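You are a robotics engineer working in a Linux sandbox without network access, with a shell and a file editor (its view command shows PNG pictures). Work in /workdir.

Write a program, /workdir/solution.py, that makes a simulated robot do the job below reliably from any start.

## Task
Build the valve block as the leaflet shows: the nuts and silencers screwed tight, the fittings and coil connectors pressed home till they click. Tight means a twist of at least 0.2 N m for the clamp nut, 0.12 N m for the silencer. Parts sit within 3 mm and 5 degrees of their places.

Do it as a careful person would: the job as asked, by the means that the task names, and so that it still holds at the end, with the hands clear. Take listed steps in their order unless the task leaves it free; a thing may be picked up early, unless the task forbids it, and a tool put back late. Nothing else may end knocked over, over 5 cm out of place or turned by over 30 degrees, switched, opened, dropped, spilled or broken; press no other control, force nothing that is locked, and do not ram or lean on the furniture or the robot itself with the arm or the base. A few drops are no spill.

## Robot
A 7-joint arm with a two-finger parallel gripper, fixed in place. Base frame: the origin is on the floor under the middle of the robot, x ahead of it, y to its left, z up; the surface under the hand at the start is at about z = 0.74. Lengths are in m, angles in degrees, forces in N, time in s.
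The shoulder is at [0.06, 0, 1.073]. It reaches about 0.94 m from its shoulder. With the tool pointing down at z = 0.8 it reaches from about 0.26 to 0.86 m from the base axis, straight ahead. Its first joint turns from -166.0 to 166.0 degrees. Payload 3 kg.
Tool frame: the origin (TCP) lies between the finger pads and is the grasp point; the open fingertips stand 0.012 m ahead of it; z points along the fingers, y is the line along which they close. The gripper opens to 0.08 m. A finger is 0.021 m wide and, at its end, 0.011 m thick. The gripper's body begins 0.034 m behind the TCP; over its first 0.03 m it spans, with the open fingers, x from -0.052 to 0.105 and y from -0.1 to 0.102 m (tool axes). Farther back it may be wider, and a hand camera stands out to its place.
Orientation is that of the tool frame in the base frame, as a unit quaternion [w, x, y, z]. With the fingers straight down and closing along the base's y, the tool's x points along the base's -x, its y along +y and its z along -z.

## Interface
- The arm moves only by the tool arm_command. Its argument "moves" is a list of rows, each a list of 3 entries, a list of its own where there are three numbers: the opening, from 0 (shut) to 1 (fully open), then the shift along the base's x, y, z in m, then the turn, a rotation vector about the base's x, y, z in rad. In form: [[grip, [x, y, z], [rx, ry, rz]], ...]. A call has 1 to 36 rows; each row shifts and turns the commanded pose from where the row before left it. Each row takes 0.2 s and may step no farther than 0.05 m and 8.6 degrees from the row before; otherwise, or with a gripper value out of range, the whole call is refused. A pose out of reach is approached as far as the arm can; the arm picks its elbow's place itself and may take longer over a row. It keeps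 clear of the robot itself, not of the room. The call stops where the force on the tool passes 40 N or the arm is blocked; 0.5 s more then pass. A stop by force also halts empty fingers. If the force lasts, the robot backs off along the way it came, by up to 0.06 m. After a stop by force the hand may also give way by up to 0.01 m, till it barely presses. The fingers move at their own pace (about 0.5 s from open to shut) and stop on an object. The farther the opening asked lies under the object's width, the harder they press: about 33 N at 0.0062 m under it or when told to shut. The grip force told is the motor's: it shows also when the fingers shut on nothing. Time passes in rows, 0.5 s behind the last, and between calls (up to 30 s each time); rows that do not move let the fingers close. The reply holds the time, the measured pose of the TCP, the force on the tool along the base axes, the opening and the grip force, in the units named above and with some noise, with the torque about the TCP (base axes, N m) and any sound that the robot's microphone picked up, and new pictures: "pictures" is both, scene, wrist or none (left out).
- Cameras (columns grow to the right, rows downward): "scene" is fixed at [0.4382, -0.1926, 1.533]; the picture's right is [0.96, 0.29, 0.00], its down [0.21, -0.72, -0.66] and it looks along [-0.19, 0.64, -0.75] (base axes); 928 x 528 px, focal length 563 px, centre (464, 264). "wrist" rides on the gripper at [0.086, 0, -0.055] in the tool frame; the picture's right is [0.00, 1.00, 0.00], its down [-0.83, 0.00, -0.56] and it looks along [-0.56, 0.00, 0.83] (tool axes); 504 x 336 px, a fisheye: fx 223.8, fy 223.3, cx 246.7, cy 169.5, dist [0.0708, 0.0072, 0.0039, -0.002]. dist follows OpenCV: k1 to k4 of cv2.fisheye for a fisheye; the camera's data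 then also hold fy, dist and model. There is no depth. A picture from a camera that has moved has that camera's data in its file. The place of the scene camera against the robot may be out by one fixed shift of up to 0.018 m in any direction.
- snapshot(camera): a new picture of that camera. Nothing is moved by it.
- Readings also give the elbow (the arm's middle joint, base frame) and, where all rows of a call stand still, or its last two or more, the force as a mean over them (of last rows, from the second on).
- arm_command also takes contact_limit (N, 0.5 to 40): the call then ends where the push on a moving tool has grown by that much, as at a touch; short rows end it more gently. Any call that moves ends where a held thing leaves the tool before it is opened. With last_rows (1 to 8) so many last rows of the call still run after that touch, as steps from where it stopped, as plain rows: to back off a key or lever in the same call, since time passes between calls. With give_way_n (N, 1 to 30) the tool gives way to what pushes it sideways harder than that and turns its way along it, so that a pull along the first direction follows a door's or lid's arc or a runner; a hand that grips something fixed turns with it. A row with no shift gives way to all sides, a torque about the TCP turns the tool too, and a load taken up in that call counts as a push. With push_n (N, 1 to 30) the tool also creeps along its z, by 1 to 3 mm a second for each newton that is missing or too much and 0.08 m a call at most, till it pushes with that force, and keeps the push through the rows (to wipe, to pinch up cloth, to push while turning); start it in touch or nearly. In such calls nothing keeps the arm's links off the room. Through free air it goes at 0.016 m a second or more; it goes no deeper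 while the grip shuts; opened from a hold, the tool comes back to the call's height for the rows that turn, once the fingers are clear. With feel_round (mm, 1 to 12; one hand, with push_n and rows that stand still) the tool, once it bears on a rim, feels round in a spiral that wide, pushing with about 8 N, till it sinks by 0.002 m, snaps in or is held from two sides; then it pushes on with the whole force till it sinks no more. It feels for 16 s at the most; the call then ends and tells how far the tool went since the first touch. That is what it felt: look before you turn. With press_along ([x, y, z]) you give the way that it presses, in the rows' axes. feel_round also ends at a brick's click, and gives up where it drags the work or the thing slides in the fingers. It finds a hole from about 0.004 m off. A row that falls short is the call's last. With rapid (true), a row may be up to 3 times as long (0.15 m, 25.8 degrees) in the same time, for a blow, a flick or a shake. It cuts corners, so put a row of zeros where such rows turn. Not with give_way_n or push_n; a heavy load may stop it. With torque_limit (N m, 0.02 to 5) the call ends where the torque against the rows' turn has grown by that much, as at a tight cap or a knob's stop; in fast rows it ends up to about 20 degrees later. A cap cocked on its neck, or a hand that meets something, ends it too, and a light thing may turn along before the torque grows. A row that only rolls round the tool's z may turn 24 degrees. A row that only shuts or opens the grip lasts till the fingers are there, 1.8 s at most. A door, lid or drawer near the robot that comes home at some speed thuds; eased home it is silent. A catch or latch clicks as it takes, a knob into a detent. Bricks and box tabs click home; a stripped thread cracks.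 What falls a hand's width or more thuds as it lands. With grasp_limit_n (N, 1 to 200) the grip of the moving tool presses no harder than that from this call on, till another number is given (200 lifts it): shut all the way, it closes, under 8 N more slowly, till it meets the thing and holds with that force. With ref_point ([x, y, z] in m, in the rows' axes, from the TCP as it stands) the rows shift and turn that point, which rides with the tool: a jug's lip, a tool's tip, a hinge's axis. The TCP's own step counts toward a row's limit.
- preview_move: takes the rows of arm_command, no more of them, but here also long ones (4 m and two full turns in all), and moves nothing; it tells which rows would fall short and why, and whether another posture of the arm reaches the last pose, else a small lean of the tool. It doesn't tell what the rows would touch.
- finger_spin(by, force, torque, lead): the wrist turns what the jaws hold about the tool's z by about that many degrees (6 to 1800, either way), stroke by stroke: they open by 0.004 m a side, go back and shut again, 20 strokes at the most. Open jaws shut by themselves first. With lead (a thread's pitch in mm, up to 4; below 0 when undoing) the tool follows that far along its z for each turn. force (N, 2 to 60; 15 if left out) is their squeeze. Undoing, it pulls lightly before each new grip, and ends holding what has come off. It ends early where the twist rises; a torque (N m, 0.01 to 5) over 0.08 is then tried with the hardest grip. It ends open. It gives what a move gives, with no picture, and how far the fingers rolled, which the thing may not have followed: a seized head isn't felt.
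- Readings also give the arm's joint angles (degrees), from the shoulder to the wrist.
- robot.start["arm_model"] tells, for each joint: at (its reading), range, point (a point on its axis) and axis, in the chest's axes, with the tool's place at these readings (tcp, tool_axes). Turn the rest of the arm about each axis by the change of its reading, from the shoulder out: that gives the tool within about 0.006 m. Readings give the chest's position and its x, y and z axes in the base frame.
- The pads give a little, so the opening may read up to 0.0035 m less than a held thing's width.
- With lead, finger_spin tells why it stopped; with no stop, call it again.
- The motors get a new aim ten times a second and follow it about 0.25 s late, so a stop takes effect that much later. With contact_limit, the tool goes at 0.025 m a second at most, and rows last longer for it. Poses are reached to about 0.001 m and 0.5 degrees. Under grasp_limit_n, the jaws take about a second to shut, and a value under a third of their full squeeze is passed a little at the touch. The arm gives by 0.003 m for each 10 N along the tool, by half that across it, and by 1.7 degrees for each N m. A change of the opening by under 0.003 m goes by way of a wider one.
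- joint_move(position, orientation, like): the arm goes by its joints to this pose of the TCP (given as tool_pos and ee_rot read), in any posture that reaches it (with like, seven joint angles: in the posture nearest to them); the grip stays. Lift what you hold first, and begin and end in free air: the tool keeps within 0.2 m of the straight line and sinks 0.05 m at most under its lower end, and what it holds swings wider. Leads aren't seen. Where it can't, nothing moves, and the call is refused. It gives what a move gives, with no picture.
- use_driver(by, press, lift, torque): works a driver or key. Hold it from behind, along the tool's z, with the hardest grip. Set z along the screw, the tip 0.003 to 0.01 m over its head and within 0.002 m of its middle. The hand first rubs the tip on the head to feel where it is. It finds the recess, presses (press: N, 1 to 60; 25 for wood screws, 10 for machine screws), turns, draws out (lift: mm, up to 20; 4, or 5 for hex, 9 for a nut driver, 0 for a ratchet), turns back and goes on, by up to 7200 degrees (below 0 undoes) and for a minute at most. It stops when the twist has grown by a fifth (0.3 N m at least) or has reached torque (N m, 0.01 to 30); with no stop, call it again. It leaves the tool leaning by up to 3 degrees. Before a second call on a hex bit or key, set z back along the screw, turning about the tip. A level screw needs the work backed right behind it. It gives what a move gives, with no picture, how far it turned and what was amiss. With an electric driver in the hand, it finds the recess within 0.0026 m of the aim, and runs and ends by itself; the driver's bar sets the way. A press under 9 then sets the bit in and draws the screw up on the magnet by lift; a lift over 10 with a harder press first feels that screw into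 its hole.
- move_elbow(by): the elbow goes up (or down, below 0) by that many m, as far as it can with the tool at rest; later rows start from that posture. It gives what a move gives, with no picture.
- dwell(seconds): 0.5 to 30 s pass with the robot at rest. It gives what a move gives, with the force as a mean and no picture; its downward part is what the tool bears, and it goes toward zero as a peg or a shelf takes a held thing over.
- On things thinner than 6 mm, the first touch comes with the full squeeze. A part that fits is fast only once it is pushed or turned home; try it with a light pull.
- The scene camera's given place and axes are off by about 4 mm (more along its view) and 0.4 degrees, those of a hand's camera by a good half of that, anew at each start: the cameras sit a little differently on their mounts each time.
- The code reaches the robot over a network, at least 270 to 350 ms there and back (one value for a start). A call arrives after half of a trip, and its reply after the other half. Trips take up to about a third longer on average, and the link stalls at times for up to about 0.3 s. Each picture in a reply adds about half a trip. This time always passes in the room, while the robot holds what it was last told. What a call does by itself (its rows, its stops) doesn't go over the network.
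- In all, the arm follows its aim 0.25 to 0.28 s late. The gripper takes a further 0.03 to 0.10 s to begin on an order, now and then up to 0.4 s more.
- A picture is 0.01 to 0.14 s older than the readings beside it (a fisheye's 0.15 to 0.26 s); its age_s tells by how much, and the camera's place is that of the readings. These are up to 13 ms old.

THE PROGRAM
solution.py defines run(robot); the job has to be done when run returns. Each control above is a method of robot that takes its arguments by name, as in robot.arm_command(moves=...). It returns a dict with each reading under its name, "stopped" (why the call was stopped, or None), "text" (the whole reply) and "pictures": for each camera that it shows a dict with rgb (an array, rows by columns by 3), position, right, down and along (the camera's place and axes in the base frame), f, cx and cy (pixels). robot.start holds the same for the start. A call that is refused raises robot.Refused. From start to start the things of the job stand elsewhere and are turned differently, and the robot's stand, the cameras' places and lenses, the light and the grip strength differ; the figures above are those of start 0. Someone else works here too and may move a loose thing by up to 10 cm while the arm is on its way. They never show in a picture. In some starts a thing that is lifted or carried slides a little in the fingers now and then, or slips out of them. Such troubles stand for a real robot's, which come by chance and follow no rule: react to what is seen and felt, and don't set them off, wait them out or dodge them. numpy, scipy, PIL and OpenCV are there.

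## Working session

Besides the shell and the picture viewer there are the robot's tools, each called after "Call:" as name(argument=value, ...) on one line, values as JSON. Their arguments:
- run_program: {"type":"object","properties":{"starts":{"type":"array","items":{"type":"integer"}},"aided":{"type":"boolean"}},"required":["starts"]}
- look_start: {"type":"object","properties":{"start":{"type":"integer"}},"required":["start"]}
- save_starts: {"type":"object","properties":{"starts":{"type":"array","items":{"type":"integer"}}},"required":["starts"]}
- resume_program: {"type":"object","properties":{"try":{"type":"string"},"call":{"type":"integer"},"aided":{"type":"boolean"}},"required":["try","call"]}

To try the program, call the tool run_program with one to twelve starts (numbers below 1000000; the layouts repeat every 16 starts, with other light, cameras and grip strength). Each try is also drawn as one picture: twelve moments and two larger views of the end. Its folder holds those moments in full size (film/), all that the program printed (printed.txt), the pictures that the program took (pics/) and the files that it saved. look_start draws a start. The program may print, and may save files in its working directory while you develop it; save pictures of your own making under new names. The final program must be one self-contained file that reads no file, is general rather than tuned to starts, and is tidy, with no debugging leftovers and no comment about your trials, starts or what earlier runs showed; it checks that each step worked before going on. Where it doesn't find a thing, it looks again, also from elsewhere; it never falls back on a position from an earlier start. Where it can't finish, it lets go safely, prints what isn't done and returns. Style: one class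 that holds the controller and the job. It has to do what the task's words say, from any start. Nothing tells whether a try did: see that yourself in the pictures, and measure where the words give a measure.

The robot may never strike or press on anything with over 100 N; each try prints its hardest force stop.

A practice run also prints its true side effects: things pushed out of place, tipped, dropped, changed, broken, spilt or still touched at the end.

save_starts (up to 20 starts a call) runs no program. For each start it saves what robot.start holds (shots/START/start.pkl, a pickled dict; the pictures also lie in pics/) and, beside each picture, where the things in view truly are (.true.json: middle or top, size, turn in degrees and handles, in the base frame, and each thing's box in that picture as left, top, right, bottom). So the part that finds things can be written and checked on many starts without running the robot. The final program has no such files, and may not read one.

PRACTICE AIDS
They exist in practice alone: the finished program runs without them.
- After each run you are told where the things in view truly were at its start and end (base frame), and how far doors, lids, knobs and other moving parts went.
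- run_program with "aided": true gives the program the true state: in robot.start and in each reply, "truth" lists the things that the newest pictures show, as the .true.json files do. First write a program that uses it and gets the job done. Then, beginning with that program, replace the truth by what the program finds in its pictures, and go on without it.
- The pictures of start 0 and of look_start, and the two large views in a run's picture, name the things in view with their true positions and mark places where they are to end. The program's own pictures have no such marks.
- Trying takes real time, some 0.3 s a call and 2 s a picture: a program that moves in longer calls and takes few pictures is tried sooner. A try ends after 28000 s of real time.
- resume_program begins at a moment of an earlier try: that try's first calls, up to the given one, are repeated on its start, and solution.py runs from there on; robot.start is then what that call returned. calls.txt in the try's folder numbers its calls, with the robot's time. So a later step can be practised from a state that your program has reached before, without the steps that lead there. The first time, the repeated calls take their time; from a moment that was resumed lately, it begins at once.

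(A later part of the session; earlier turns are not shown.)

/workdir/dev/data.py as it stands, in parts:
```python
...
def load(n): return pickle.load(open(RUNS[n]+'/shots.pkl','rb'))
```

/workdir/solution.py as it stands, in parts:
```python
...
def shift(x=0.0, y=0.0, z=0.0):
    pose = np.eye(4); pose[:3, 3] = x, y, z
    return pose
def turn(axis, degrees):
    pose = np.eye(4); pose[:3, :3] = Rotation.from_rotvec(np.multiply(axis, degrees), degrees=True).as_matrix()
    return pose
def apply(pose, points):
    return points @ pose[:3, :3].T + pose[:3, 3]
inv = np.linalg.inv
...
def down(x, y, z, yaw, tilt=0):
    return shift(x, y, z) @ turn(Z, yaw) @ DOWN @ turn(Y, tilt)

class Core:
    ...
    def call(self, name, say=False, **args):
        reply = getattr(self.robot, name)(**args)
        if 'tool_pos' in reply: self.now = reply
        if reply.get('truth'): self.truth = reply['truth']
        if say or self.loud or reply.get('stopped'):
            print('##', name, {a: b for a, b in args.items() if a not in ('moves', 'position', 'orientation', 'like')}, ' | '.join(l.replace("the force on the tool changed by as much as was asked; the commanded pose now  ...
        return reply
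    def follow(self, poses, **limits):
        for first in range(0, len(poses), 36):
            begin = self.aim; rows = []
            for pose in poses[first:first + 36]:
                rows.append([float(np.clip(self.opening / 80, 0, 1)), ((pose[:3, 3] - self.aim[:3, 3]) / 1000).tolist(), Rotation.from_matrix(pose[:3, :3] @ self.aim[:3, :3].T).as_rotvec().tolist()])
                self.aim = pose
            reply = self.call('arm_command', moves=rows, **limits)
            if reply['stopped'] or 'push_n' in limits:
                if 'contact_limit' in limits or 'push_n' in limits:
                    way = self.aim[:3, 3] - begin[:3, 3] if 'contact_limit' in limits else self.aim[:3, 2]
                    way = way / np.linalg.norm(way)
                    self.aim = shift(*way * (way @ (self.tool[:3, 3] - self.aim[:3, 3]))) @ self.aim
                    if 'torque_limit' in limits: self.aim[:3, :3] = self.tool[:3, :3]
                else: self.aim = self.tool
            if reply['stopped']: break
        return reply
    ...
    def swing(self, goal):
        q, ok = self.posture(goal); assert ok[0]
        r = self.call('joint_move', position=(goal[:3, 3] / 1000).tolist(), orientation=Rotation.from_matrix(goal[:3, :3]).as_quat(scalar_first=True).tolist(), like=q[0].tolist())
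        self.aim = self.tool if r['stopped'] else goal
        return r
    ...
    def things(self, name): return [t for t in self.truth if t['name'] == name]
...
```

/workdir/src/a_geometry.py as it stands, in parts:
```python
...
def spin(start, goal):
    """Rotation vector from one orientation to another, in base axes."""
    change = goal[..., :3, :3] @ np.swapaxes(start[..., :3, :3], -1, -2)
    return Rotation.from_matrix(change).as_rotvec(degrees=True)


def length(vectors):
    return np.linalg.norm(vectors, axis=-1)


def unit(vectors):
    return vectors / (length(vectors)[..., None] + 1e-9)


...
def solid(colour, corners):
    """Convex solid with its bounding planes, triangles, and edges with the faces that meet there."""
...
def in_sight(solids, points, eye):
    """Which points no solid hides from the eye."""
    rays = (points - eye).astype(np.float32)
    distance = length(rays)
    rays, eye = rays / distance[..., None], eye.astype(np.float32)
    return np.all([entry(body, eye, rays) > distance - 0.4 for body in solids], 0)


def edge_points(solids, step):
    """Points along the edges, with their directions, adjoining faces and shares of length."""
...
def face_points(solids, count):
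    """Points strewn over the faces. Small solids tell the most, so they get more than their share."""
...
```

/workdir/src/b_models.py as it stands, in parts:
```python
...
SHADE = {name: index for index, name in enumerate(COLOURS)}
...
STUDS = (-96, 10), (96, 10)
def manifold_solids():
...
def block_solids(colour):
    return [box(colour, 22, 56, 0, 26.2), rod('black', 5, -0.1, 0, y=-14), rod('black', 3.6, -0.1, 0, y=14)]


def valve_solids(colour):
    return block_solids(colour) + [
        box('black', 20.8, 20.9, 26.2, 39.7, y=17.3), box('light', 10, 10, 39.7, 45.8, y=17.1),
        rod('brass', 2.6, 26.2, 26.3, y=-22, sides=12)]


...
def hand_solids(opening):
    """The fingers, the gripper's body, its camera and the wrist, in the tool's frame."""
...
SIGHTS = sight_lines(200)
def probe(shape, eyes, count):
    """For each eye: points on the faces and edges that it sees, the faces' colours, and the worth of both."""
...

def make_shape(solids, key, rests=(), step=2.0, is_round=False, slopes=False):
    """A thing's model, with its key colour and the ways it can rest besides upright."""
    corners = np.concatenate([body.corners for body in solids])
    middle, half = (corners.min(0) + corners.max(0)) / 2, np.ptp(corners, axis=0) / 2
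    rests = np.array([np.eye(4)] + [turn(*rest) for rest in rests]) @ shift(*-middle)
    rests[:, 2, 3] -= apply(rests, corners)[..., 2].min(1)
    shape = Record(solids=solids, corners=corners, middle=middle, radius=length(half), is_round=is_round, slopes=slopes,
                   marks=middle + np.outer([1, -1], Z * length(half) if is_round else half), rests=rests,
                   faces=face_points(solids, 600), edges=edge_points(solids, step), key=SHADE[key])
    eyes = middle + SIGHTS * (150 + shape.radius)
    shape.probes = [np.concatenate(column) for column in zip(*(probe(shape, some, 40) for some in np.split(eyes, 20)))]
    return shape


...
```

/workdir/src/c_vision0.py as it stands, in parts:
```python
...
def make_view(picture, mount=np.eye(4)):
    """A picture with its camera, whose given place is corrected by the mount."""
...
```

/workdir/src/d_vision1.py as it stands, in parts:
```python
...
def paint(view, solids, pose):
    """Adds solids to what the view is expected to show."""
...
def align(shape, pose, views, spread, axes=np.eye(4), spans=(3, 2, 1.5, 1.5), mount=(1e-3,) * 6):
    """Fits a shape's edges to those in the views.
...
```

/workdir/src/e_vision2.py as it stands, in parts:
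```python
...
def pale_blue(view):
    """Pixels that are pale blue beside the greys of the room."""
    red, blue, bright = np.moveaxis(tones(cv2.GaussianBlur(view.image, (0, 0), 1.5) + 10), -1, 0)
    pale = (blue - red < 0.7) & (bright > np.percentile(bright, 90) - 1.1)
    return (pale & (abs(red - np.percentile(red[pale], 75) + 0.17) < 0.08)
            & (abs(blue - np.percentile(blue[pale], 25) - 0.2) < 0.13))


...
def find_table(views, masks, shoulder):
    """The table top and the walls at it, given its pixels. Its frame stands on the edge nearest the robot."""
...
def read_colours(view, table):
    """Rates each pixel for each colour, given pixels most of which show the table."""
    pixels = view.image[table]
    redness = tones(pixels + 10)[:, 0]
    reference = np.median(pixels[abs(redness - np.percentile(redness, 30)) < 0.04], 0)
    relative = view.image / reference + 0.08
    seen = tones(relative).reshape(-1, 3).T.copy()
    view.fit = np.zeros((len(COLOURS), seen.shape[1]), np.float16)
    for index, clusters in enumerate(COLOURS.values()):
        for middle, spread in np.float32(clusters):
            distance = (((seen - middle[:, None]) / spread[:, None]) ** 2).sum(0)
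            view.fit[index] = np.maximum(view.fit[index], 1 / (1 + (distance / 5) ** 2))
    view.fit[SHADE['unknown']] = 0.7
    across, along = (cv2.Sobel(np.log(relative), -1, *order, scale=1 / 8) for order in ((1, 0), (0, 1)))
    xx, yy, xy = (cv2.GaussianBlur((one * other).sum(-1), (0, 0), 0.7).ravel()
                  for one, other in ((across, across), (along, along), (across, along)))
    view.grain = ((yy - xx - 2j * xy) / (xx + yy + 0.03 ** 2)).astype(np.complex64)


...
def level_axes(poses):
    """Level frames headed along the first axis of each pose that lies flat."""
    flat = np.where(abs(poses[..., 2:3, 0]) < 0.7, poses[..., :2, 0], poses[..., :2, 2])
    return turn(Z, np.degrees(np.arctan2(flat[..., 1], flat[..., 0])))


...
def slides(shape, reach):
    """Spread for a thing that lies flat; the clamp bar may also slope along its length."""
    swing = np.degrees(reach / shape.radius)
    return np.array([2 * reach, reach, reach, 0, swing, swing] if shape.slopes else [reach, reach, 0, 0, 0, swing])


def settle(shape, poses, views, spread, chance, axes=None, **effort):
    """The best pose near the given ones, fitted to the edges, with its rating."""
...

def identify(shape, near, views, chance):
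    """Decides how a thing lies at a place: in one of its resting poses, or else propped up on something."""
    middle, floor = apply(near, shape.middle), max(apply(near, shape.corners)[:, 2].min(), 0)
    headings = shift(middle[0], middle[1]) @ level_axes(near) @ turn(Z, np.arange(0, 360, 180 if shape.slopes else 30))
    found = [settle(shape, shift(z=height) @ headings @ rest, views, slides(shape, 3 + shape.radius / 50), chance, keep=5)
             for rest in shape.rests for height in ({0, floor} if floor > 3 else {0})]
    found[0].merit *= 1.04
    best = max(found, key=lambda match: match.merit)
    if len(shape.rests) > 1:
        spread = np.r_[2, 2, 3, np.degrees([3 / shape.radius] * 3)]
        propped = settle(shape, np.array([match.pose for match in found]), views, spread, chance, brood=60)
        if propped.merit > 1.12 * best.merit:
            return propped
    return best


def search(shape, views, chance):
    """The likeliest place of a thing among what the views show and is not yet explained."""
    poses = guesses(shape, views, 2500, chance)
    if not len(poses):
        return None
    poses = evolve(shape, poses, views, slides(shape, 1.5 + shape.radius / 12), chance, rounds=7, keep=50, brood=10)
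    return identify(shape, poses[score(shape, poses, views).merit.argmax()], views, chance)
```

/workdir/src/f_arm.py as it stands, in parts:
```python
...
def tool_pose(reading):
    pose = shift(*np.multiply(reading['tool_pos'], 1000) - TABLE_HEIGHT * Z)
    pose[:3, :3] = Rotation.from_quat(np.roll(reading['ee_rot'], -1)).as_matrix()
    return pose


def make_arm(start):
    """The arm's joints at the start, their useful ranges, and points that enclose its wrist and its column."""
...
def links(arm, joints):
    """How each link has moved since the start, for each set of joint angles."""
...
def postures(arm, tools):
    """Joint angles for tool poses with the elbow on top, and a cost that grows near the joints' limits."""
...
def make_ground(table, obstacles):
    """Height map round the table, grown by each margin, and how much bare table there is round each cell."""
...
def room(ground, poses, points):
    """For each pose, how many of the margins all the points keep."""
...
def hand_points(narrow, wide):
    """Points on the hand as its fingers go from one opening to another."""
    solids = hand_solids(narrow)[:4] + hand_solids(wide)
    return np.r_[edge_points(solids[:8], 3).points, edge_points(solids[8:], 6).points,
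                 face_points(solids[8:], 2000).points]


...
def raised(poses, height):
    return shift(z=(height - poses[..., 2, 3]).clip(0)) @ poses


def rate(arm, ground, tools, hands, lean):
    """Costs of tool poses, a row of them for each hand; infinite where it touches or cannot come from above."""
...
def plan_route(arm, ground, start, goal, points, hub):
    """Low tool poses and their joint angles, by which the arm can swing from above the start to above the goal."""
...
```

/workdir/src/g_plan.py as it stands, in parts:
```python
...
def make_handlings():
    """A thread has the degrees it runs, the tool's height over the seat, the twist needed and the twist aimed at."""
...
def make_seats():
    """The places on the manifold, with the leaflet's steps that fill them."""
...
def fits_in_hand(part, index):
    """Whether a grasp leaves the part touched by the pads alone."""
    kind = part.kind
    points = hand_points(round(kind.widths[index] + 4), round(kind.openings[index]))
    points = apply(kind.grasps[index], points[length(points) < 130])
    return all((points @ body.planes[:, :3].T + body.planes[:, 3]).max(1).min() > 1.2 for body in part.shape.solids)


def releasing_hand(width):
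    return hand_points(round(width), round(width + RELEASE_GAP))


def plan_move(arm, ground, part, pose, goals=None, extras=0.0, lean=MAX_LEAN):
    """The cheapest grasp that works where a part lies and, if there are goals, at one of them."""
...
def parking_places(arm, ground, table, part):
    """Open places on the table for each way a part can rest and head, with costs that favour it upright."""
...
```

View /workdir/pics/s.png

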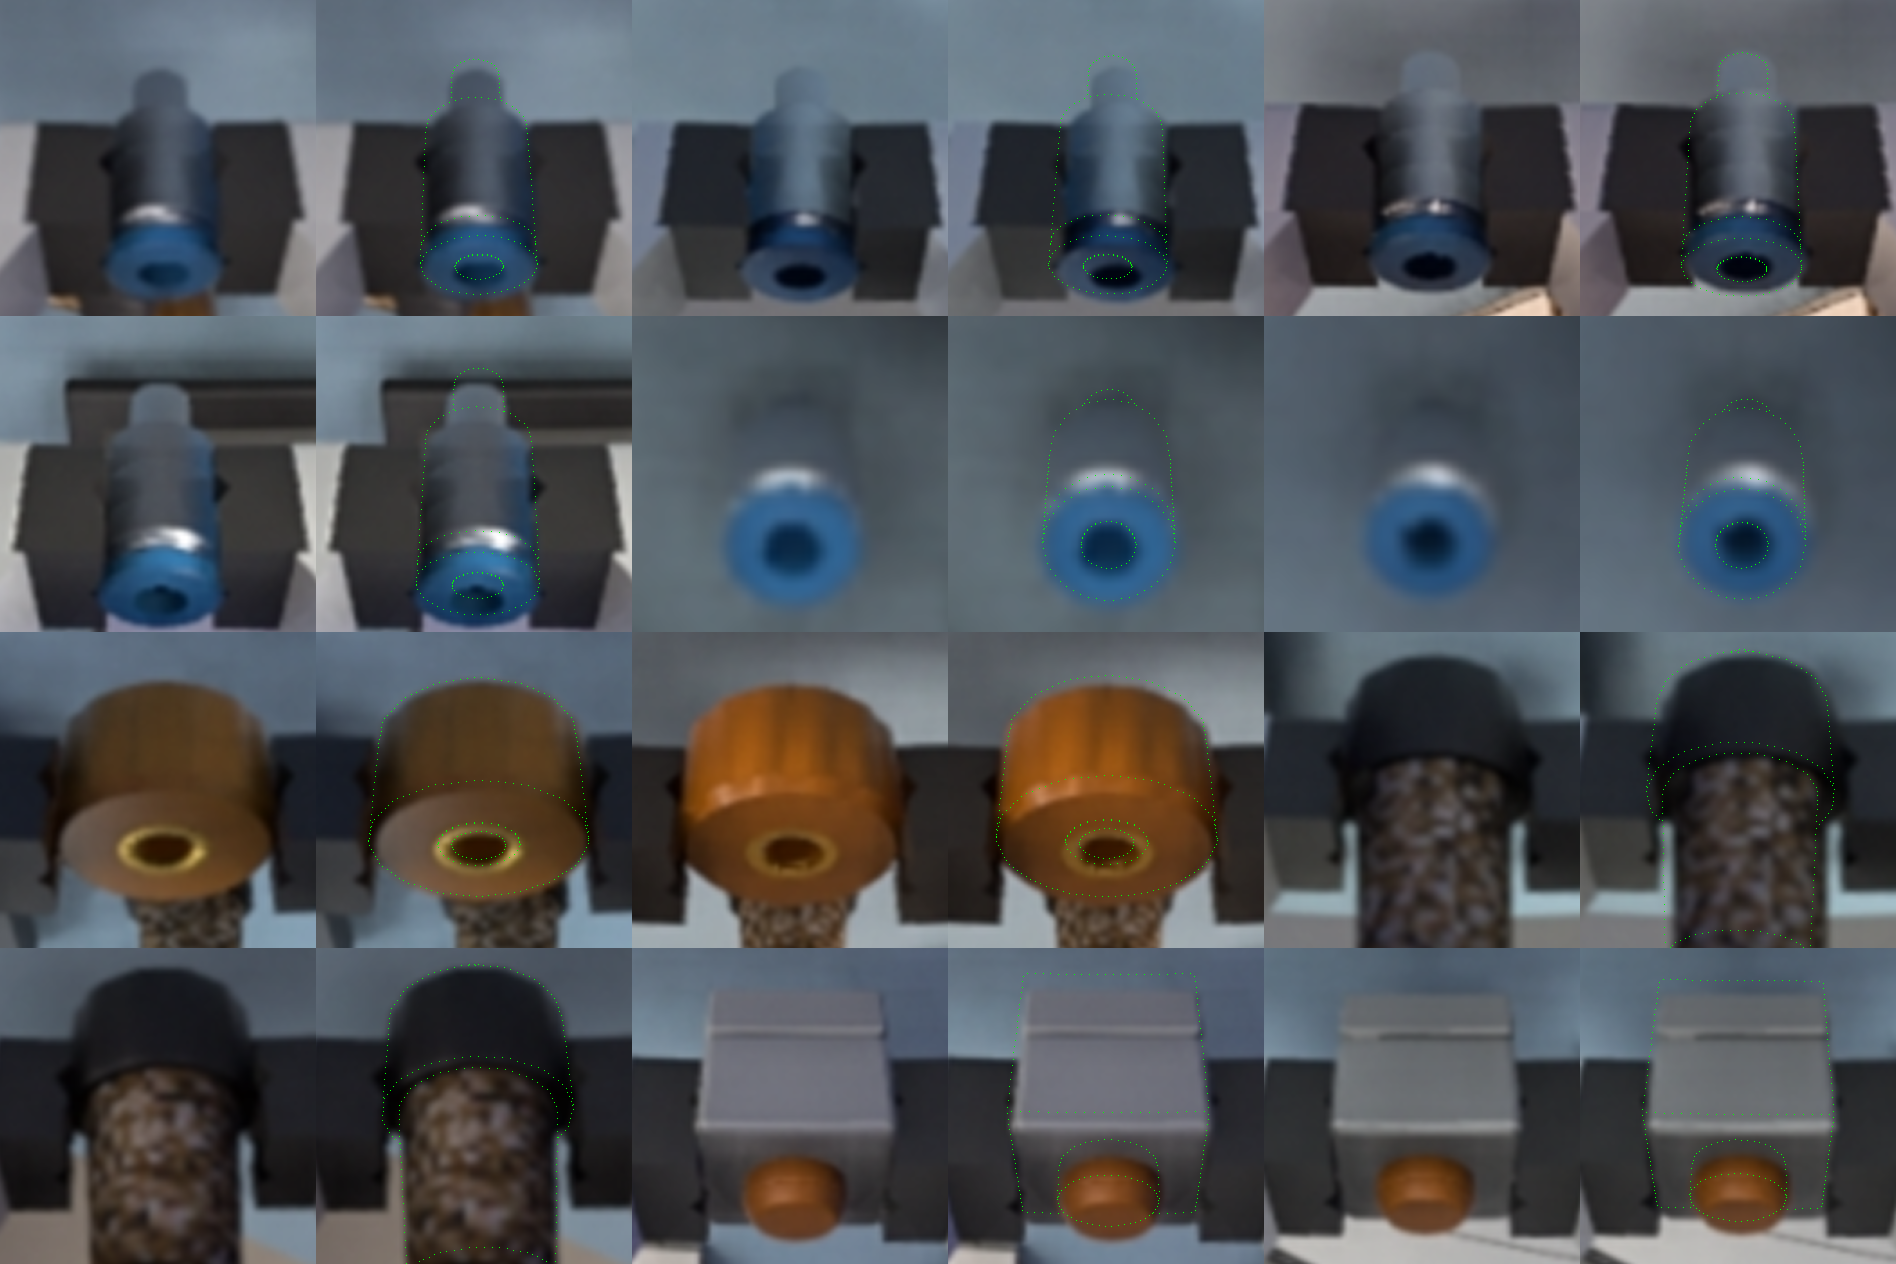

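```bash
cd /workdir; python3 - <<'E'
p='src/b_models.py'; s=open(p).read()
a=s.index('def make_shape(solids')
s=s[:a]+'''def make_shape(solids, key, rests=(), step=2.0, doubt=0.42, is_round=False, slopes=False):
    """A thing's model: its key colour, the ways it can rest besides upright, and the rating that is too poor."""
    corners = np.concatenate([body.corners for body in solids])
    middle, half = (corners.min(0) + corners.max(0)) / 2, np.ptp(corners, axis=0) / 2
    rests = np.array([np.eye(4)] + [turn(*rest) for rest in rests]) @ shift(*-middle)
    rests[:, 2, 3] -= apply(rests, corners)[..., 2].min(1)
    shape = Record(solids=solids, corners=corners, middle=middle, radius=length(half), rests=rests,
                   marks=middle + np.outer([1, -1], Z * length(half) if is_round else half),
                   faces=face_points(solids, 600), edges=edge_points(solids, step),
                   key=SHADE[key], doubt=doubt, is_round=is_round, slopes=slopes)
    eyes = np.split(middle + SIGHTS * (150 + shape.radius), 20)
    shape.probes = [np.concatenate(column) for column in zip(*(probe(shape, some, 40) for some in eyes))]
    return shape


def make_shapes():
    """All things on the table, in the order in which they are looked for."""
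    block_rests = (Y, 90), (Y, -90), (X, 90), (X, -90)
    round_rests = (Y, 90), (Y, 180)
    sheet = solid('light', list(product((-210, 210), (-2, 2), (0, 328))) @ turn(X, 36)[:3, :3])
    bar = [box('dark', 215.7, 15.9, 0, 9.7)] + [rod('black', 3.5, -0.1, 9.8, x) for x, _ in STUDS]
    rest = [box('wood', 9.5, 44, 0, 12, -70), box('wood', 9.5, 44, 0, 12, 70), box('wood', 130, 11.5, 0, 4)]
    silencer = [rod('brass', 3.5, 0, 9), rod('black', 12.2, 9, 24.3), rod('bronze', 10.1, 24.3, 46.5, top=8.1)]
    nut = [rod('orange', 13.5, 0, 16, top=12.9), rod('brass', 5.2, 16, 16.1), rod('black', 3.3, -0.1, 16.2)]
    connector = [box('grey', 21.5, 21.5, 0, 21.4), rod('orange', 5.7, 21.4, 26), box('black', 12, 12, -0.1, 0)]
    fitting = [rod('mirror', 3.6, 0, 10.5), rod('mirror', 6.8, 10.5, 26.5), rod('light', 6.8, 26.5, 29.3, top=5.5),
               rod('cyan', 7, 29.3, 31.9), rod('blue', 2.9, 31.9, 32)]
    return {
        'leaflet': make_shape([sheet], 'light', step=5),
        'manifold': make_shape(manifold_solids(), 'light', step=4, doubt=0.55),
        'holder': make_shape([box('dark', 92, 136, 0, 17)], 'dark', step=4, doubt=0.6),
        'clamp bar': make_shape(bar, 'dark', [(X, 90)], doubt=0.6, slopes=True),
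        'rest': make_shape(rest, 'wood', doubt=0.35),
        **{f'{colour} valve': make_shape(valve_solids(colour), colour, [*block_rests, (X, 157)])
           for colour in ('red', 'green', 'blue')},
        'silencer': make_shape(silencer, 'bronze', [*round_rests, (Y, 100)], is_round=True),
        'nut': make_shape(nut, 'orange', round_rests, is_round=True),
        'connector': make_shape(connector, 'grey', round_rests),
        'fitting': make_shape(fitting, 'cyan', round_rests, doubt=0.24, is_round=True),
        'blanking block': make_shape(block_solids('mirror'), 'mirror', [*block_rests, (Y, 180)]),
    }
'''
open(p,'w').write(s)
p='src/e_vision2.py'; s=open(p).read()
s=s.replace('''    pixels = view.image[table]
''','''    pixels = view.image[table if table.sum() > 500 else ~view.rim]
''')
s=s.replace('''def identify(''','''def untwisted(shape, pose, like):
    """A round thing's pose, turned about its own axis to agree with another."""
    change = inv(like) @ pose
    twist = np.degrees(np.arctan2(change[1, 0] - change[0, 1], change[0, 0] + change[1, 1]))
    return pose @ turn(Z, -twist) if shape.is_round else pose


def stands(pose):
    """Whether a part is upright on the table."""
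    return pose[2, 2] > 0.9999 and abs(pose[2, 3]) < 0.5


def identify(''')
open(p,'w').write(s)
E
cat > src/h_job.py <<'E'


class ValveBlockJob:
    """The controller and the job. A RuntimeError stands for a mishap, after which the table is looked over anew."""

    def __init__(self, robot):
        self.robot, self.now = robot, robot.start
        self.aim, self.opening = self.tool, 1000 * self.now['width']
        self.arm = make_arm(robot.start)
        self.chance = np.random.default_rng(0)
        self.mount, self.table = np.eye(4), None
        self.held, self.grasp, self.width, self.clicked = None, None, 0.0, False
        self.seats, self.step = make_seats(), 1
        kinds = make_handlings()
        self.things = [Record(name=name, shape=shape, kind=kinds.get(name), pose=None, seat=None, misfits=0)
                       for name, shape in make_shapes().items()
                       for _ in range(max(1, sum(seat.name == name for seat in self.seats)))]
        self.leaflet, self.manifold = self.things[:2]

    # Moving

    @property
    def tool(self):
        return tool_pose(self.now)

    def call(self, control, **arguments):
        """Works a control and returns why it stopped, if it did."""
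        try:
            self.now = getattr(self.robot, control)(**arguments)
        except self.robot.Refused as refusal:
            raise RuntimeError(f'{control} was refused: {refusal}') from refusal
        self.clicked |= any(sound in str(self.now.get('heard')) for sound in ('snap', 'click'))
        if self.held and 1000 * self.now['width'] < self.width - 6:
            part, self.held, self.aim = self.held, None, self.tool
            raise RuntimeError(f'the {part.name} slipped out of the fingers')
        return self.now['stopped']

    def glide(self, goal, speed=120.0, turning=40.0, least_rows=1, **limits):
        """Moves the tool along a straight line and returns whether one of the given limits stopped it."""
        way, swing = goal[:3, 3] - self.aim[:3, 3], spin(self.aim, goal)
        rows = max(least_rows, int(np.ceil(max(length(way) / speed, length(swing) / turning) / 0.2)))
        row = [min(self.opening / 80, 1.0), (way / rows / 1000).tolist(), np.radians(swing / rows).tolist()]
        for first in range(0, rows, 36):
            stopped = self.call('arm_command', moves=[row] * min(36, rows - first), **limits)
            if stopped:
                break
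        lag = self.tool[:3, 3] - goal[:3, 3]
        if stopped and 'contact_limit' in limits:
            self.aim = shift(*unit(way) * (unit(way) @ lag)) @ goal
        elif stopped or length(lag) > 15:
            self.aim = self.tool
            if 'torque_limit' not in limits:
                raise RuntimeError(stopped or 'the arm fell short')
        elif 'push_n' in limits:
            self.aim = shift(z=lag[2] - 0.3 * limits['push_n']) @ goal
        else:
            self.aim = goal
        return bool(stopped)

    def creep(self, goal, speed=25.0, force=4.0):
        """Moves the tool gently where nothing should be in the way."""
        if self.glide(goal, speed, contact_limit=force) and length(self.aim[:3, 3] - goal[:3, 3]) > 2:
            raise RuntimeError('the hand met something')

    def grip(self, opening):
        self.opening = opening
        self.glide(self.aim)

    def swing(self, goal, joints):
        position = (goal[:3, 3] + TABLE_HEIGHT * Z) / 1000
        orientation = np.roll(Rotation.from_matrix(goal[:3, :3]).as_quat(), 1)
        stopped = self.call('joint_move', position=position.tolist(), orientation=orientation.tolist(),
                            like=joints.tolist())
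        self.aim = self.tool if stopped else goal
        if stopped:
            raise RuntimeError(stopped)

    def go(self, goal, opening=None):
        """Takes the hand up, across and down to a pose in free air, clear of all that is known."""
        if self.held:
            points = np.r_[releasing_hand(self.width), apply(inv(self.grasp), self.held.shape.edges.points)]
        else:
            points = hand_points(round(self.opening), round(self.opening))
        hub = apply(self.table.pose, 100 * Y)
        tools, joints = plan_route(self.arm, self.ground(), self.aim, goal, points, hub)
        if tools[0, 2, 3] > self.aim[2, 3] + 1:
            self.glide(tools[0])
        for tool, posture in zip(tools[1:], joints[1:]):
            self.swing(tool, posture)
        if opening not in (None, self.opening) or self.aim[2, 3] > goal[2, 3] + 1:
            self.opening = self.opening if opening is None else opening
            self.glide(goal, 80)
        self.aim = goal

    def feel(self):
        """The mean upward force on the tool."""
        self.call('dwell', seconds=1)
        return self.now['force'][2]

    def twist(self):
        """The mean torque against a turn that tightens."""
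        readings = []
        for _ in range(5):
            self.call('dwell', seconds=0.5)
            readings.append(self.now['torque'][2])
        return np.mean(readings)

    def let_go(self):
        """Takes the push off, opens the fingers a little and draws them up clear."""
        self.held = None
        if self.now['force'][2] > 2:
            self.glide(shift(z=0.3 * self.now['force'][2]) @ self.aim, 10)
        self.grip(self.width + RELEASE_GAP)
        self.glide(shift(z=25) @ self.aim, 30)

    # Knowing where things are

    def scenery(self, *left_out):
        """Solids and pose of each thing whose place is known."""
        for thing in self.things:
            if thing.seat:
                thing.pose = self.manifold.pose @ thing.seat.place
        if self.held:
            self.held.pose = self.tool @ inv(self.grasp)
        return [(thing.shape.solids, thing.pose) for thing in self.things
                if thing.pose is not None and not any(thing is other for other in left_out)]

    def ground(self, *left_out, step=0):
        """The map of what the hand must keep clear of, with the seats up to a step of the leaflet filled."""
        solids = {thing.name: thing.shape.solids for thing in self.things}
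        coming = [(solids[seat.name], self.manifold.pose @ seat.place) for seat in self.seats
                  if seat.step <= step and not seat.part]
        room_itself = [(self.table.walls, self.table.pose), (self.arm.column, np.eye(4))]
        return make_ground(self.table, room_itself + self.scenery(self.held, *left_out) + coming)

    def loose_parts(self):
        return [thing for thing in self.things if thing.kind and not thing.seat and thing.pose is not None]

    def expect(self, views, *left_out):
        for view in views:
            expect(view, [(self.table.solids, self.table.pose)] + self.scenery(*left_out))

    def look(self):
        view = make_view(self.robot.snapshot(camera='wrist')['pictures']['wrist'], self.mount)
        view.masks = [(hand_solids(round(1000 * self.now['width']))[:5], self.tool)]
        self.expect([view])
        read_colours(view, view.expected == SHADE['table'])
        return view

    def look_from(self, tools):
        """Views from those of the tool poses that can be reached."""
        ground, hand = self.ground(), hand_points(80, 80)
        costs = rate(self.arm, ground, np.array([tools]), [hand], MAX_LEAN)[0]
        views = []
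        for tool in np.array(tools)[costs < 10]:
            self.go(tool)
            views.append(self.look())
        return views

    def look_round(self, part, views):
        """Adds close views of a part from other sides."""
        middle = apply(part.pose, part.shape.middle)
        tools = down(*middle, np.arange(0, 360, 20), [[0], [20], [40]]).reshape(-1, 4, 4) @ shift(z=-100)
        eyes = apply(tools, apply(inv(self.tool), views[-1].pose[:3, 3]))
        costs = rate(self.arm, self.ground(), tools[None], [hand_points(80, 80)], MAX_LEAN)[0]
        costs += length(spin(self.aim, tools)) / 40
        for solids, pose in self.scenery(part):
            costs += 10 * ~in_sight(solids, apply(inv(pose), np.tile(middle, (len(eyes), 1))), apply(inv(pose), eyes))
        for _ in range(2):
            costs += 20 * (1 - length(eyes - views[-1].pose[:3, 3]) / 110).clip(0)
            views += self.look_from([tools[costs.argmin()]])

    def refit(self, thing, views, reach=1.5):
        """Corrects a thing's place on the table, and returns whether the views bear it out."""
        self.expect(views, thing)
        spread = slides(thing.shape, reach) * [1, 1, 0, 0, 0, 1]
        match = settle(thing.shape, thing.pose[None], views, spread, self.chance)
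        if match.quality > thing.shape.doubt and match.seen > 0.15:
            thing.pose = untwisted(thing.shape, match.pose, thing.pose)
            return True
        return False

    def refit_manifold(self, view):
        if not self.refit(self.manifold, [view]):
            raise RuntimeError('the manifold is not where it was')

    def refit_held(self, view):
        """Corrects the grasp by how the held part is seen to sit between the fingers."""
        part = self.held
        self.expect([view], part)
        snug, slid = (settle(part.shape, part.pose[None], [view], np.array(spread), self.chance, self.tool)
                      for spread in ((0.4, 0.2, 1.5, 0.2, 0.5, 0.2), (2, 0.3, 4, 0.5, 7, 0.5)))
        match = slid if slid.quality > max(1.25 * snug.quality, part.shape.doubt) else snug
        self.grasp = inv(untwisted(part.shape, match.pose, part.pose)) @ self.tool

    def find(self, thing, views):
        """Searches the views for a thing and enters it in them."""
        match = search(thing.shape, views, self.chance)
        if match and match.quality > thing.shape.doubt:
            thing.pose = match.pose
            for view in views:
                paint(view, thing.shape.solids, thing.pose)

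    def overview(self, spread=0.0):
        """Views of the whole table; with a spread, from places and directions that differ at random."""
        places = [(0, 115, 90), (-0.24, 115, 90), (-0.21, 245, 115), (0.28, 245, 70), (0.24, 115, 90)]
        places = places + spread * self.chance.uniform(-1, 1, (5, 3)) * (0.06, 50, 50)
        return self.look_from([self.table.pose @ down(x * self.table.width, y, 215, yaw) for x, y, yaw in places])

    def survey(self, views):
        """Finds everything afresh, and looks again from elsewhere while something is missing."""
        for _ in range(3):
            moved = not self.refit(self.manifold, views)
            for thing in self.things[2:]:
                if not thing.seat and thing is not self.held:
                    thing.pose = None
            if moved:
                self.expect(views, self.manifold, *(seat.part for seat in self.seats))
                self.find(self.manifold, views)
            self.expect(views)
            for thing in self.things:
                if thing.pose is None:
                    self.find(thing, views)
            if all(thing.pose is not None for thing in self.things):
                break
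            views = views[-5:] + self.overview(1.0)

    def come_over_table(self):
        """Finds the table in the scene camera's picture and brings the arm over it with the elbow on top."""
        view = make_view(self.robot.snapshot(camera='scene')['pictures']['scene'])
        self.table = find_table([view], [pale_blue(view)], self.arm.pivots[0])
        goal = apply(self.table.pose, np.array([0, 115, 280]))
        for _ in range(6):
            roll = 0 if abs(self.now['joint angles'][2]) < 60 else self.arm.limits[6].mean() - self.now['joint angles'][6]
            try:
                self.glide(shift(*goal - self.aim[:3, 3]) @ self.aim @ turn(Z, np.clip(roll, -60, 60)))
            except RuntimeError:
                self.aim = self.tool
            joints, strain = postures(self.arm, self.aim[None])
            if length(goal - self.aim[:3, 3]) < 20 and strain[0] < np.inf:
                if abs(joints[0] - self.now['joint angles']).max() < 60:
                    return self.swing(self.aim, joints[0])
            self.call('move_elbow', by=0.3)
        raise RuntimeError('the arm does not come over the table')

    def get_bearings(self):
        """Finds the manifold, calibrates the hand's camera on it, then measures the table and finds the parts."""
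        views = []
        for attempt in range(4):
            views = self.overview(min(attempt, 1))
            self.leaflet.pose = None
            self.expect(views)
            self.find(self.leaflet, views)
            self.find(self.manifold, views)
            if self.manifold.pose is not None:
                break
        else:
            raise RuntimeError('the manifold is not in sight')
        x, y = self.manifold.pose[:2, 3] - self.arm.pivots[0, :2]
        frame = shift(*self.manifold.pose[:3, 3]) @ turn(Z, np.degrees(np.arctan2(y, x)))
        close = self.look_from([frame @ down(*place) for place in (
            (0, -30, 120, -85), (30, 0, 120, 0), (60, 0, 130, 0, -25), (-30, 0, 130, 0, 25), (0, 30, 120, 85))])
        self.expect(views + close, self.manifold)
        self.manifold.pose, self.mount, share = align(
            self.manifold.shape, self.manifold.pose, views + close, (10, 10, 0, 0, 0, 2),
            spans=(12, 8, 6, 4, 3, 2, 1.5, 1.5), mount=(4, 4, 4, 0.5, 0.5, 0.5))
        if share < 0.5:
            raise RuntimeError('the views of the manifold do not agree')
        for view in views:
            view.pose = view.given @ self.mount
        masks = [(view.fit[SHADE['table']].reshape(view.rim.shape) > 0.6) & (view.depth > 150) for view in views]
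        self.table = find_table(views, masks, self.arm.pivots[0])
        self.refit(self.leaflet, views, 5)
        self.survey(views)

    def inspect(self, part, tool, opening):
        """Looks closely at how a part lies, and at its neighbours."""
        self.go(raised(tool, max(100, tool[2, 3] + 60)), opening)
        views = [self.look()]
        self.expect(views, part)
        match = identify(part.shape, part.pose, views, self.chance)
        if not stands(match.pose) or not stands(part.pose):
            self.look_round(part, views)
            self.expect(views, part)
            match = identify(part.shape, part.pose, views, self.chance)
        if match.quality < part.shape.doubt or match.seen < 0.4:
            raise RuntimeError(f'the {part.name} is not where it was')
        part.pose = match.pose

    # Choosing what to do

    def open_seats(self, part):
        return [seat for seat in self.seats if seat.name == part.name and not seat.part]

    def seat_poses(self, part):
        places = np.array([seat.place for seat in self.open_seats(part)])
        return (self.manifold.pose @ places[:, None] @ part.kind.twins).reshape(-1, 4, 4)

    def plan_seating(self, part, pose, ground):
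        plan = plan_move(self.arm, ground, part, pose, self.seat_poses(part), lean=part.kind.lean)
        plan.seats = True
        return plan

    def plan_parking(self, part, ground):
        plan = plan_move(self.arm, ground, part, part.pose, *parking_places(self.arm, ground, self.table, part))
        plan.seats, plan.cost = False, plan.cost + 12
        return plan

    def plan(self, part, *left_out):
        """How to take a part: straight to its seat if it is due and that goes well, else to an open place."""
        ground, plans = self.ground(part, *left_out), []
        if self.open_seats(part)[0].step == self.step and part.misfits % 2 == 0:
            plans.append(self.plan_seating(part, part.pose, ground))
        if not plans or plans[0].cost > 22:
            plans.append(self.plan_parking(part, ground))
        return min(plans, key=lambda plan: plan.cost)

    def will_be_shut_in(self, part):
        """Whether the parts of the present step, once seated, would keep the hand from a later one."""
        if self.open_seats(part)[0].step <= self.step or length(part.pose[:2, 3] - self.manifold.pose[:2, 3]) > 260:
            return False
        ground = self.ground(*self.loose_parts(), step=self.step)
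        return plan_move(self.arm, ground, part, part.pose).cost > 14

    def choose(self):
        """The part to move next: the easiest that is due, or else a neighbour that is in the way of one."""
        due = [part for part in self.loose_parts() if self.open_seats(part)[0].step == self.step]
        if not due:
            raise RuntimeError('a part is missing')
        best = min((self.plan(part) for part in due), key=lambda plan: plan.cost)
        if best.cost < np.inf:
            return best
        for part, other in product(due, self.loose_parts()):
            near = length(apply(part.pose, part.shape.corners) - other.pose[:3, 3]).min() < 130
            if near and other is not part and self.plan(part, other).cost < np.inf:
                plan = self.plan(other)
                if plan.cost < np.inf:
                    return plan
        raise RuntimeError(f'no way to take hold of the {due[0].name}')

    # Handling parts

    def pick(self, plan):
        """Takes a part as planned, aiming by a last picture."""
        part = plan.part
        self.go(shift(z=30) @ plan.start @ plan.grasp, plan.opening)
        part.pose = plan.start
        if not self.refit(part, [self.look()]) or length(part.pose[:3, 3] - plan.start[:3, 3]) > 6:
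            raise RuntimeError(f'the {part.name} is not where it was')
        self.glide(shift(z=24) @ part.pose @ plan.grasp, 25)
        self.creep(part.pose @ plan.grasp)
        self.width = plan.width
        self.grip(0)
        if not -4.5 < 1000 * self.now['width'] - plan.width < 2:
            self.grip(plan.opening)
            raise RuntimeError(f'the fingers did not close squarely on the {part.name}')
        error = inv(part.pose @ plan.grasp) @ self.tool
        self.held, self.grasp = part, plan.grasp @ shift(error[0, 3], 0, error[2, 3])
        self.glide(shift(z=12) @ self.aim, 25)

    def park(self):
        """Sets the held part down at an open place from which it can be taken well."""
        part, ground = self.held, self.ground()
        places, costs = parking_places(self.arm, ground, self.table, part)
        costs += rate(self.arm, ground, (places @ self.grasp)[None], [releasing_hand(self.width)], MAX_LEAN)[0]
        later, options = self.ground(step=self.open_seats(part)[0].step - 1), []
        for index in np.argsort(costs)[:10]:
            if costs[index] < min(options, default=(np.inf,))[0] - 6:
                options.append((costs[index] + min(self.plan_seating(part, places[index], later).cost, 30), index))
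        if not options:
            raise RuntimeError(f'no place to set the {part.name} down')
        place = places[min(options)[1]]
        self.go(shift(z=20) @ place @ self.grasp)
        self.refit_held(self.look())
        self.glide(shift(z=6) @ place @ self.grasp, 25, contact_limit=3)
        self.glide(shift(z=-3) @ place @ self.grasp, 6, contact_limit=2)
        self.let_go()
        part.pose, part.misfits = place, part.misfits + part.misfits % 2

    def holds_fast(self):
        """Tries the held part with a light pull."""
        self.glide(shift(z=0.3 * self.feel() + 1.8) @ self.aim, 5)
        fast = self.feel() < -2.5
        self.glide(shift(z=-1.8) @ self.aim, 5)
        return fast

    def press_home(self, target):
        """Lowers the held part into its seat and presses it; returns whether it went in."""
        kind, self.clicked = self.held.kind, False
        if not self.glide(shift(z=kind.entry + 3) @ target, 15, contact_limit=4):
            self.glide(shift(z=-3) @ target, 10, contact_limit=4)
        for feeling in {}, {'feel_round': 3}:
            self.glide(self.aim, least_rows=5, push_n=kind.push, press_along=[0, 0, -1], **feeling)
            if self.tool[2, 3] - target[2, 3] < kind.rest + 2.2:
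                return not kind.clicks or self.clicked or self.holds_fast()
        return False

    def insert(self):
        """Carries the held part to a seat and presses it in."""
        part, poses = self.held, self.seat_poses(self.held)
        costs = rate(self.arm, self.ground(), (poses @ self.grasp)[None], [releasing_hand(self.width)], MAX_LEAN)[0]
        if costs.min() == np.inf:
            return self.park()
        seat = self.open_seats(part)[costs.argmin() // len(part.kind.twins)]
        place = inv(self.manifold.pose) @ poses[costs.argmin()]
        self.go(shift(z=max(95 - place[2, 3], 35)) @ self.manifold.pose @ place @ self.grasp)
        for attempt in range(4):
            view = self.look()
            self.refit_manifold(view)
            self.refit_held(view)
            target = self.manifold.pose @ place @ self.grasp
            if attempt and self.press_home(target):
                seat.part, seat.done, part.seat = part, not part.kind.thread, seat
                return self.let_go()
            self.glide(shift(z=part.kind.entry + 14) @ target, 40, 20)
        part.misfits += 1
        raise RuntimeError(f'the {part.name} does not go in')

    def check_seated(self, seat, views):
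        """Frees a seat whose part is not seen in it."""
        part = seat.part
        self.expect(views, part)
        lift = 0 if seat.done else part.kind.rest * (1 - min(seat.turned / part.kind.thread.run, 1))
        match = settle(part.shape, shift(z=lift) @ part.pose[None], views, np.r_[0.5, 0.5, 0.7, 0, 0, 0.5], self.chance)
        if match.seen > 0.3 and match.quality < 0.7 * part.shape.doubt:
            seat.part, seat.done, seat.turned, part.seat = None, False, 0.0, None
            raise RuntimeError(f'the {part.name} is not in its seat')

    def screwing_arc(self, seat, width):
        """The tool pose from which the hand can roll farthest round a seat, and how far that is."""
        over = self.manifold.pose @ seat.place @ down(0, 0, seat.part.kind.thread.height, 0)
        tools = over @ turn(Z, np.arange(0, 360, 4))
        rolls = postures(self.arm, tools)[0][:, 6]
        tools = tools[np.argsort(rolls)]
        costs = rate(self.arm, self.ground(seat.part), tools[None], [releasing_hand(width)], MAX_LEAN)[0]
        ends = np.flatnonzero(np.diff(np.r_[0, costs < 6, 0])).reshape(-1, 2)
        if not len(ends):
            raise RuntimeError(f'no room to turn the {seat.name}')
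        first, beyond = max(ends, key=np.ptp)
        spare = max(beyond - first - 60, 0) // 2
        return tools[first + spare], 4 * (beyond - first - 1 - 2 * spare)

    def screw(self, seat):
        """Turns a part stroke by stroke till it seats, then on in small steps till the twist is enough."""
        thread, self.width = seat.part.kind.thread, seat.part.kind.widths[0]
        self.go(shift(z=30) @ self.screwing_arc(seat, self.width)[0], self.width + 12)
        view = self.look()
        self.refit_manifold(view)
        self.check_seated(seat, [view])
        start, span = self.screwing_arc(seat, self.width)
        self.creep(start)
        while seat.turned < 2 * thread.run:
            self.grip(0)
            if not -4.5 < 1000 * self.now['width'] - self.width < 2:
                self.let_go()
                raise RuntimeError(f'the fingers did not close squarely on the {seat.name}')
            rolled, twist = 0.0, 0.0
            while rolled < span - 3 and twist < thread.aim:
                if twist > 0.05:
                    stride = min(span - rolled, np.clip(100 * (thread.aim - twist), 4, 12))
                    self.glide(self.aim @ turn(Z, stride), turning=15)
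                    twist = self.twist()
                elif self.roll(span - rolled, 0.6 * thread.needed + 0.02):
                    twist = self.twist()
                rolled = (spin(self.tool, start)[2] + 10) % 360 - 10
            seat.turned += rolled
            if twist > thread.needed + 0.035:
                seat.done = True
                return self.let_go()
            self.grip(self.width + RELEASE_GAP)
            self.roll(-rolled, back_to=start)
        self.let_go()
        raise RuntimeError(f'the {seat.name} does not come tight')

    def roll(self, degrees, torque=None, back_to=None):
        """Rolls the tool about its own axis: pressing lightly up to a torque, or empty back to a pose."""
        rows = int(np.ceil(abs(degrees) / (16 if torque else 23)))
        way = np.zeros(3) if back_to is None else back_to[:3, 3] - self.aim[:3, 3]
        row = [self.opening / 80, (way / rows / 1000).tolist(), (self.aim[:3, 2] * np.radians(degrees / rows)).tolist()]
        limits = {'push_n': 3, 'torque_limit': torque} if torque else {}
        stopped = self.call('arm_command', moves=[row] * rows, **limits)
        self.aim = self.tool if stopped else shift(*way) @ self.aim @ turn(Z, degrees)
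        if torque and not stopped:
            self.aim[2, 3] = self.tool[2, 3] - 0.9
        return bool(stopped)

    # The job

    def move(self, plan):
        """Inspects a part, plans again by what is seen, and takes it to its seat or to an open place."""
        part = plan.part
        self.inspect(part, plan.start @ plan.grasp, plan.opening)
        plan = self.plan(part)
        if plan.cost < np.inf:
            self.pick(plan)
            self.insert() if plan.seats else self.park()

    def advance(self):
        """Does the next piece of work."""
        waiting = [seat for seat in self.seats if not seat.done]
        loose = [seat for seat in waiting if seat.part]
        if self.held:
            due = self.open_seats(self.held)[0].step == self.step and self.held.misfits % 2 == 0
            self.insert() if due else self.park()
        elif loose:
            self.screw(loose[0])
        elif waiting[0].step > self.step:
            self.step = waiting[0].step
            for part in self.loose_parts():
                if self.will_be_shut_in(part):
                    plan = self.plan(part)
                    if plan.cost < np.inf:
                        self.move(plan)
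        else:
            self.move(self.choose())

    def build(self):
        self.come_over_table()
        self.get_bearings()
        mishaps, confused = 0, False
        for _ in range(80):
            try:
                if confused:
                    self.glide(shift(z=20) @ self.aim, 30)
                    self.survey(self.overview(1.0))
                    confused = False
                if all(seat.done for seat in self.seats):
                    return
                self.advance()
            except RuntimeError as mishap:
                print(f'{mishap}; looking again')
                mishaps, confused = mishaps + 1, True
                if mishaps > 10:
                    raise

    def finish(self):
        """Builds the block, leaves the hand empty and clear, and tells what is not done."""
        try:
            self.build()
        except RuntimeError as mishap:
            print(f'Giving up: {mishap}')
        try:
            if self.held:
                self.park()
            self.glide(raised(self.aim, 180))
        except RuntimeError as mishap:
            print(f'While drawing back: {mishap}')
        missing = [seat.name for seat in self.seats if not seat.done]
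        print('Not done: ' + ', '.join(missing) if missing else 'The valve block is built.')


def run(robot):
    ValveBlockJob(robot).finish()
E
cat > dev/build.sh <<'E'
cd /workdir; cat src/[a-h]_*.py > dev/final.py
if [ "$1" = final ]; then cp dev/final.py solution.py; else cat dev/final.py dev/tail.py $1 > solution.py; fi
E
cat > dev/p1.py <<'E'
import sys,pickle,time; sys.path.insert(0,'/workdir/dev')
from final import *
import final
W={**pickle.load(open('w0.pkl','rb')),**pickle.load(open('w1.pkl','rb'))}
SH=make_shapes(); final.make_shapes=lambda:SH
class Sim(ValveBlockJob):
    def where(s,P): return (inv(s.manifold.pose)@P)[:3,3].round().astype(int).tolist()
    def glide(s,goal,*a,**k): s.aim=goal; return False
    def swing(s,goal,j): s.aim=goal; s.log.append(f'^{goal[2,3]:.0f}')
    tool=property(lambda s:s.aim if hasattr(s,'aim') else tool_pose(s.now))
    def look(s): return None
    def refit(s,*a): return True
    def refit_held(s,v): pass
    def check_seated(s,*a): pass
    def inspect(s,part,tool,opening): s.go(raised(tool, max(100, tool[2, 3] + 60)), opening)
    def grip(s,o): s.opening=o; s.now=dict(s.now,width=(o or s.width)/1000)
    def press_home(s,t): s.log.append(f'put l{np.degrees(np.arccos(-t[2,2].clip(-1,1))):.0f} r{room(s.ground(),t[None],releasing_hand(s.width))[0]}'); return True
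    def pick(s,p):
        t=p.start@p.grasp; s.log.append(f'\n  {p.part.name} {s.where(p.start)} c{p.cost:.1f} w{p.width:.0f}+{p.opening-p.width:.0f} l{np.degrees(np.arccos(-t[2,2].clip(-1,1))):.0f} r{room(s.ground(p.part),t[None],hand_points(round(p.width),round(p.opening)))[0]}'+('' if p.seats else ' PARK')); s.worst.append((round(p.cost),p.part.name,'' if p.seats else 'PARK')); super().pick(p)
    def park(s): part=s.held; super().park(); s.log.append(f'parked {s.where(part.pose)} {part.pose[2,2]:.1f}')
    def screw(s,seat):
        st,span=s.screwing_arc(seat,seat.part.kind.widths[0]); s.go(shift(z=30)@st); s.log.append(f'span {span}'); seat.done=True
for n in eval(sys.argv[1]):
    j=Sim(Record(start=pickle.load(open(f'../shots/{n}/start.pkl','rb')))); j.table,th=W[n]; j.log=[]; j.worst=[]; t0=time.time()
    for nm,P,q in th:
        t=[t for t in j.things if t.name==nm and t.pose is None][0]
        if P[2,2]<-.9 and nm=='fitting': P=shift(*P[:2,3])
        if nm=='clamp bar' and P[2,2]<.5: P=shift(*P[:2,3],0)@level_axes(P)
        t.pose=P
    j.aim=j.table.pose@down(0,115,215,90)
    try:
        for k in range(60):
            if all(s.done for s in j.seats): break
            j.advance()
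    except RuntimeError as e: j.log.append(f'FAIL {e}'); j.worst.append((99,str(e)))
    print(n,f'{time.time()-t0:.0f}s',*(j.log if len(sys.argv)>2 else [[w for w in j.worst if w[0]>7],'maxz',max(int(x[1:]) for x in j.log[2:] if x[0]=='^')]),flush=True)
E
touch dev/tail.py; cp solution.py dev/old_solution.py; cat src/[a-h]_*.py > dev/final.py; cd dev; export OMP_NUM_THREADS=1; python3 p1.py "[15]" v
```

```text
15 22s ^215 
  silencer [208, 163, 0] c1.1 w24+16 l10 r5 ^100 ^121 put l10 r4 ^115 span 124 ^100 
  silencer [268, 179, 0] c1.2 w24+16 l10 r5 ^100 ^130 put l10 r4 ^115 span 124 ^115 
  fitting [177, 112, 0] c1.4 w14+16 l0 r5 ^100 ^122 put l0 r4 ^115 
  fitting [317, 68, 0] c1.7 w14+16 l0 r5 ^100 ^122 put l0 r4 ^100 
  fitting [-53, 85, 0] c1.8 w14+16 l10 r5 ^100 ^126 put l10 r5 ^101 
  red valve [35, 209, 0] c0.4 w21+16 l0 r5 ^101 ^136 put l0 r5 ^119 
  blue valve [-194, 62, 0] c0.5 w21+16 l0 r5 ^101 ^150 put l0 r5 ^119 
  blanking block [-161, 176, 0] c1.6 w56+16 l0 r5 ^100 ^117 put l0 r4 FAIL no way to take hold of the green valve
```

```bash
cd /workdir/dev; export OMP_NUM_THREADS=1; cat > p2.py <<'E'
import sys; n=int(sys.argv[1]); name=sys.argv[2]; sys.argv=['','[]']
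from p1 import *
j=Sim(Record(start=pickle.load(open(f'../shots/{n}/start.pkl','rb')))); j.table,th=W[n]
for nm,P,q in th: [t for t in j.things if t.name==nm and t.pose is None][0].pose=P
for part in [t for t in j.things if t.name==name]:
    print(name,j.where(part.pose),spin(j.manifold.pose,part.pose).round(),'shoulder',j.where(shift(*j.arm.pivots[0])))
    g=j.ground(part); k=part.kind; rows=[]
    for i in np.flatnonzero(k.costs<4):
        for st in part.pose@k.twins:
            t=st@k.grasps[i]
            if t[2,2]<-.45:
                r=room(g,t[None],hand_points(round(k.widths[i]),round(k.openings[i])))[0]
                if r: rows.append((i,t,r))
    print(len(rows),'with room')
    if rows:
        T=np.array([r[1] for r in rows]); q,st=postures(j.arm,T); q2,st2=postures(j.arm,raised(T,140)); w=room(g,links(j.arm,q)[:,5],j.arm.wrist)
        for a in np.argsort([k.costs[r[0]]+ROOM_COSTS[r[2]]+min(s,50) for r,s in zip(rows,st)])[:10]:
            i,t,r=rows[a]; print(k.widths[i],k.costs[i],'lean',np.degrees(np.arccos(-t[2,2])).round(),'room',r,'wrist',w[a],q[a].round(),st[a].round(1),st2[a].round(1),fits_in_hand(part,i))
    print(vars(plan_move(j.arm,g,part,part.pose)).get('cost'))
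E
python3 p2.py 15 "green valve"
```

```text
green valve [-313, -76, 0] [  0.  -0. 158.] shoulder [7, -497, 333]
90 with room
56.0 2.5 lean 30.0 room 5 wrist 0 [  86.   32.    0.  126.  110.   14. -135.] 4.3 inf True
56.0 2.5 lean 30.0 room 5 wrist 3 [  85.   31.    0.  127.  111.   15. -136.] 4.4 inf True
56.0 3.5 lean 30.0 room 5 wrist 0 [  86.   31.    0.  127.  110.   14. -135.] 4.3 inf True
20.9 0.0 lean 40.0 room 5 wrist 5 [  83.   27.    0.  131.  115.   24. -153.] inf 3.3 False
20.9 0.0 lean 30.0 room 5 wrist 0 [  88.   28.    0.  129.  111.   14. -135.] inf inf False
20.9 0.0 lean 50.0 room 5 wrist 5 [ 79.  27.   0. 135. 115.  36.  17.] inf inf False
20.9 0.0 lean 60.0 room 5 wrist 5 [ 75.  29.   0. 138. 115.  50.  10.] inf inf False
20.9 0.0 lean 40.0 room 4 wrist 5 [ 83.  27.   0. 131. 115.  24.  27.] inf 3.4 False
20.9 0.0 lean 20.0 room 4 wrist 0 [  90.   28.    0.  132.   79.   10. -101.] inf inf False
56.0 0.5 lean 30.0 room 5 wrist 3 [  85.   32.    0.  127.  111.   15. -136.] inf inf True
inf
```

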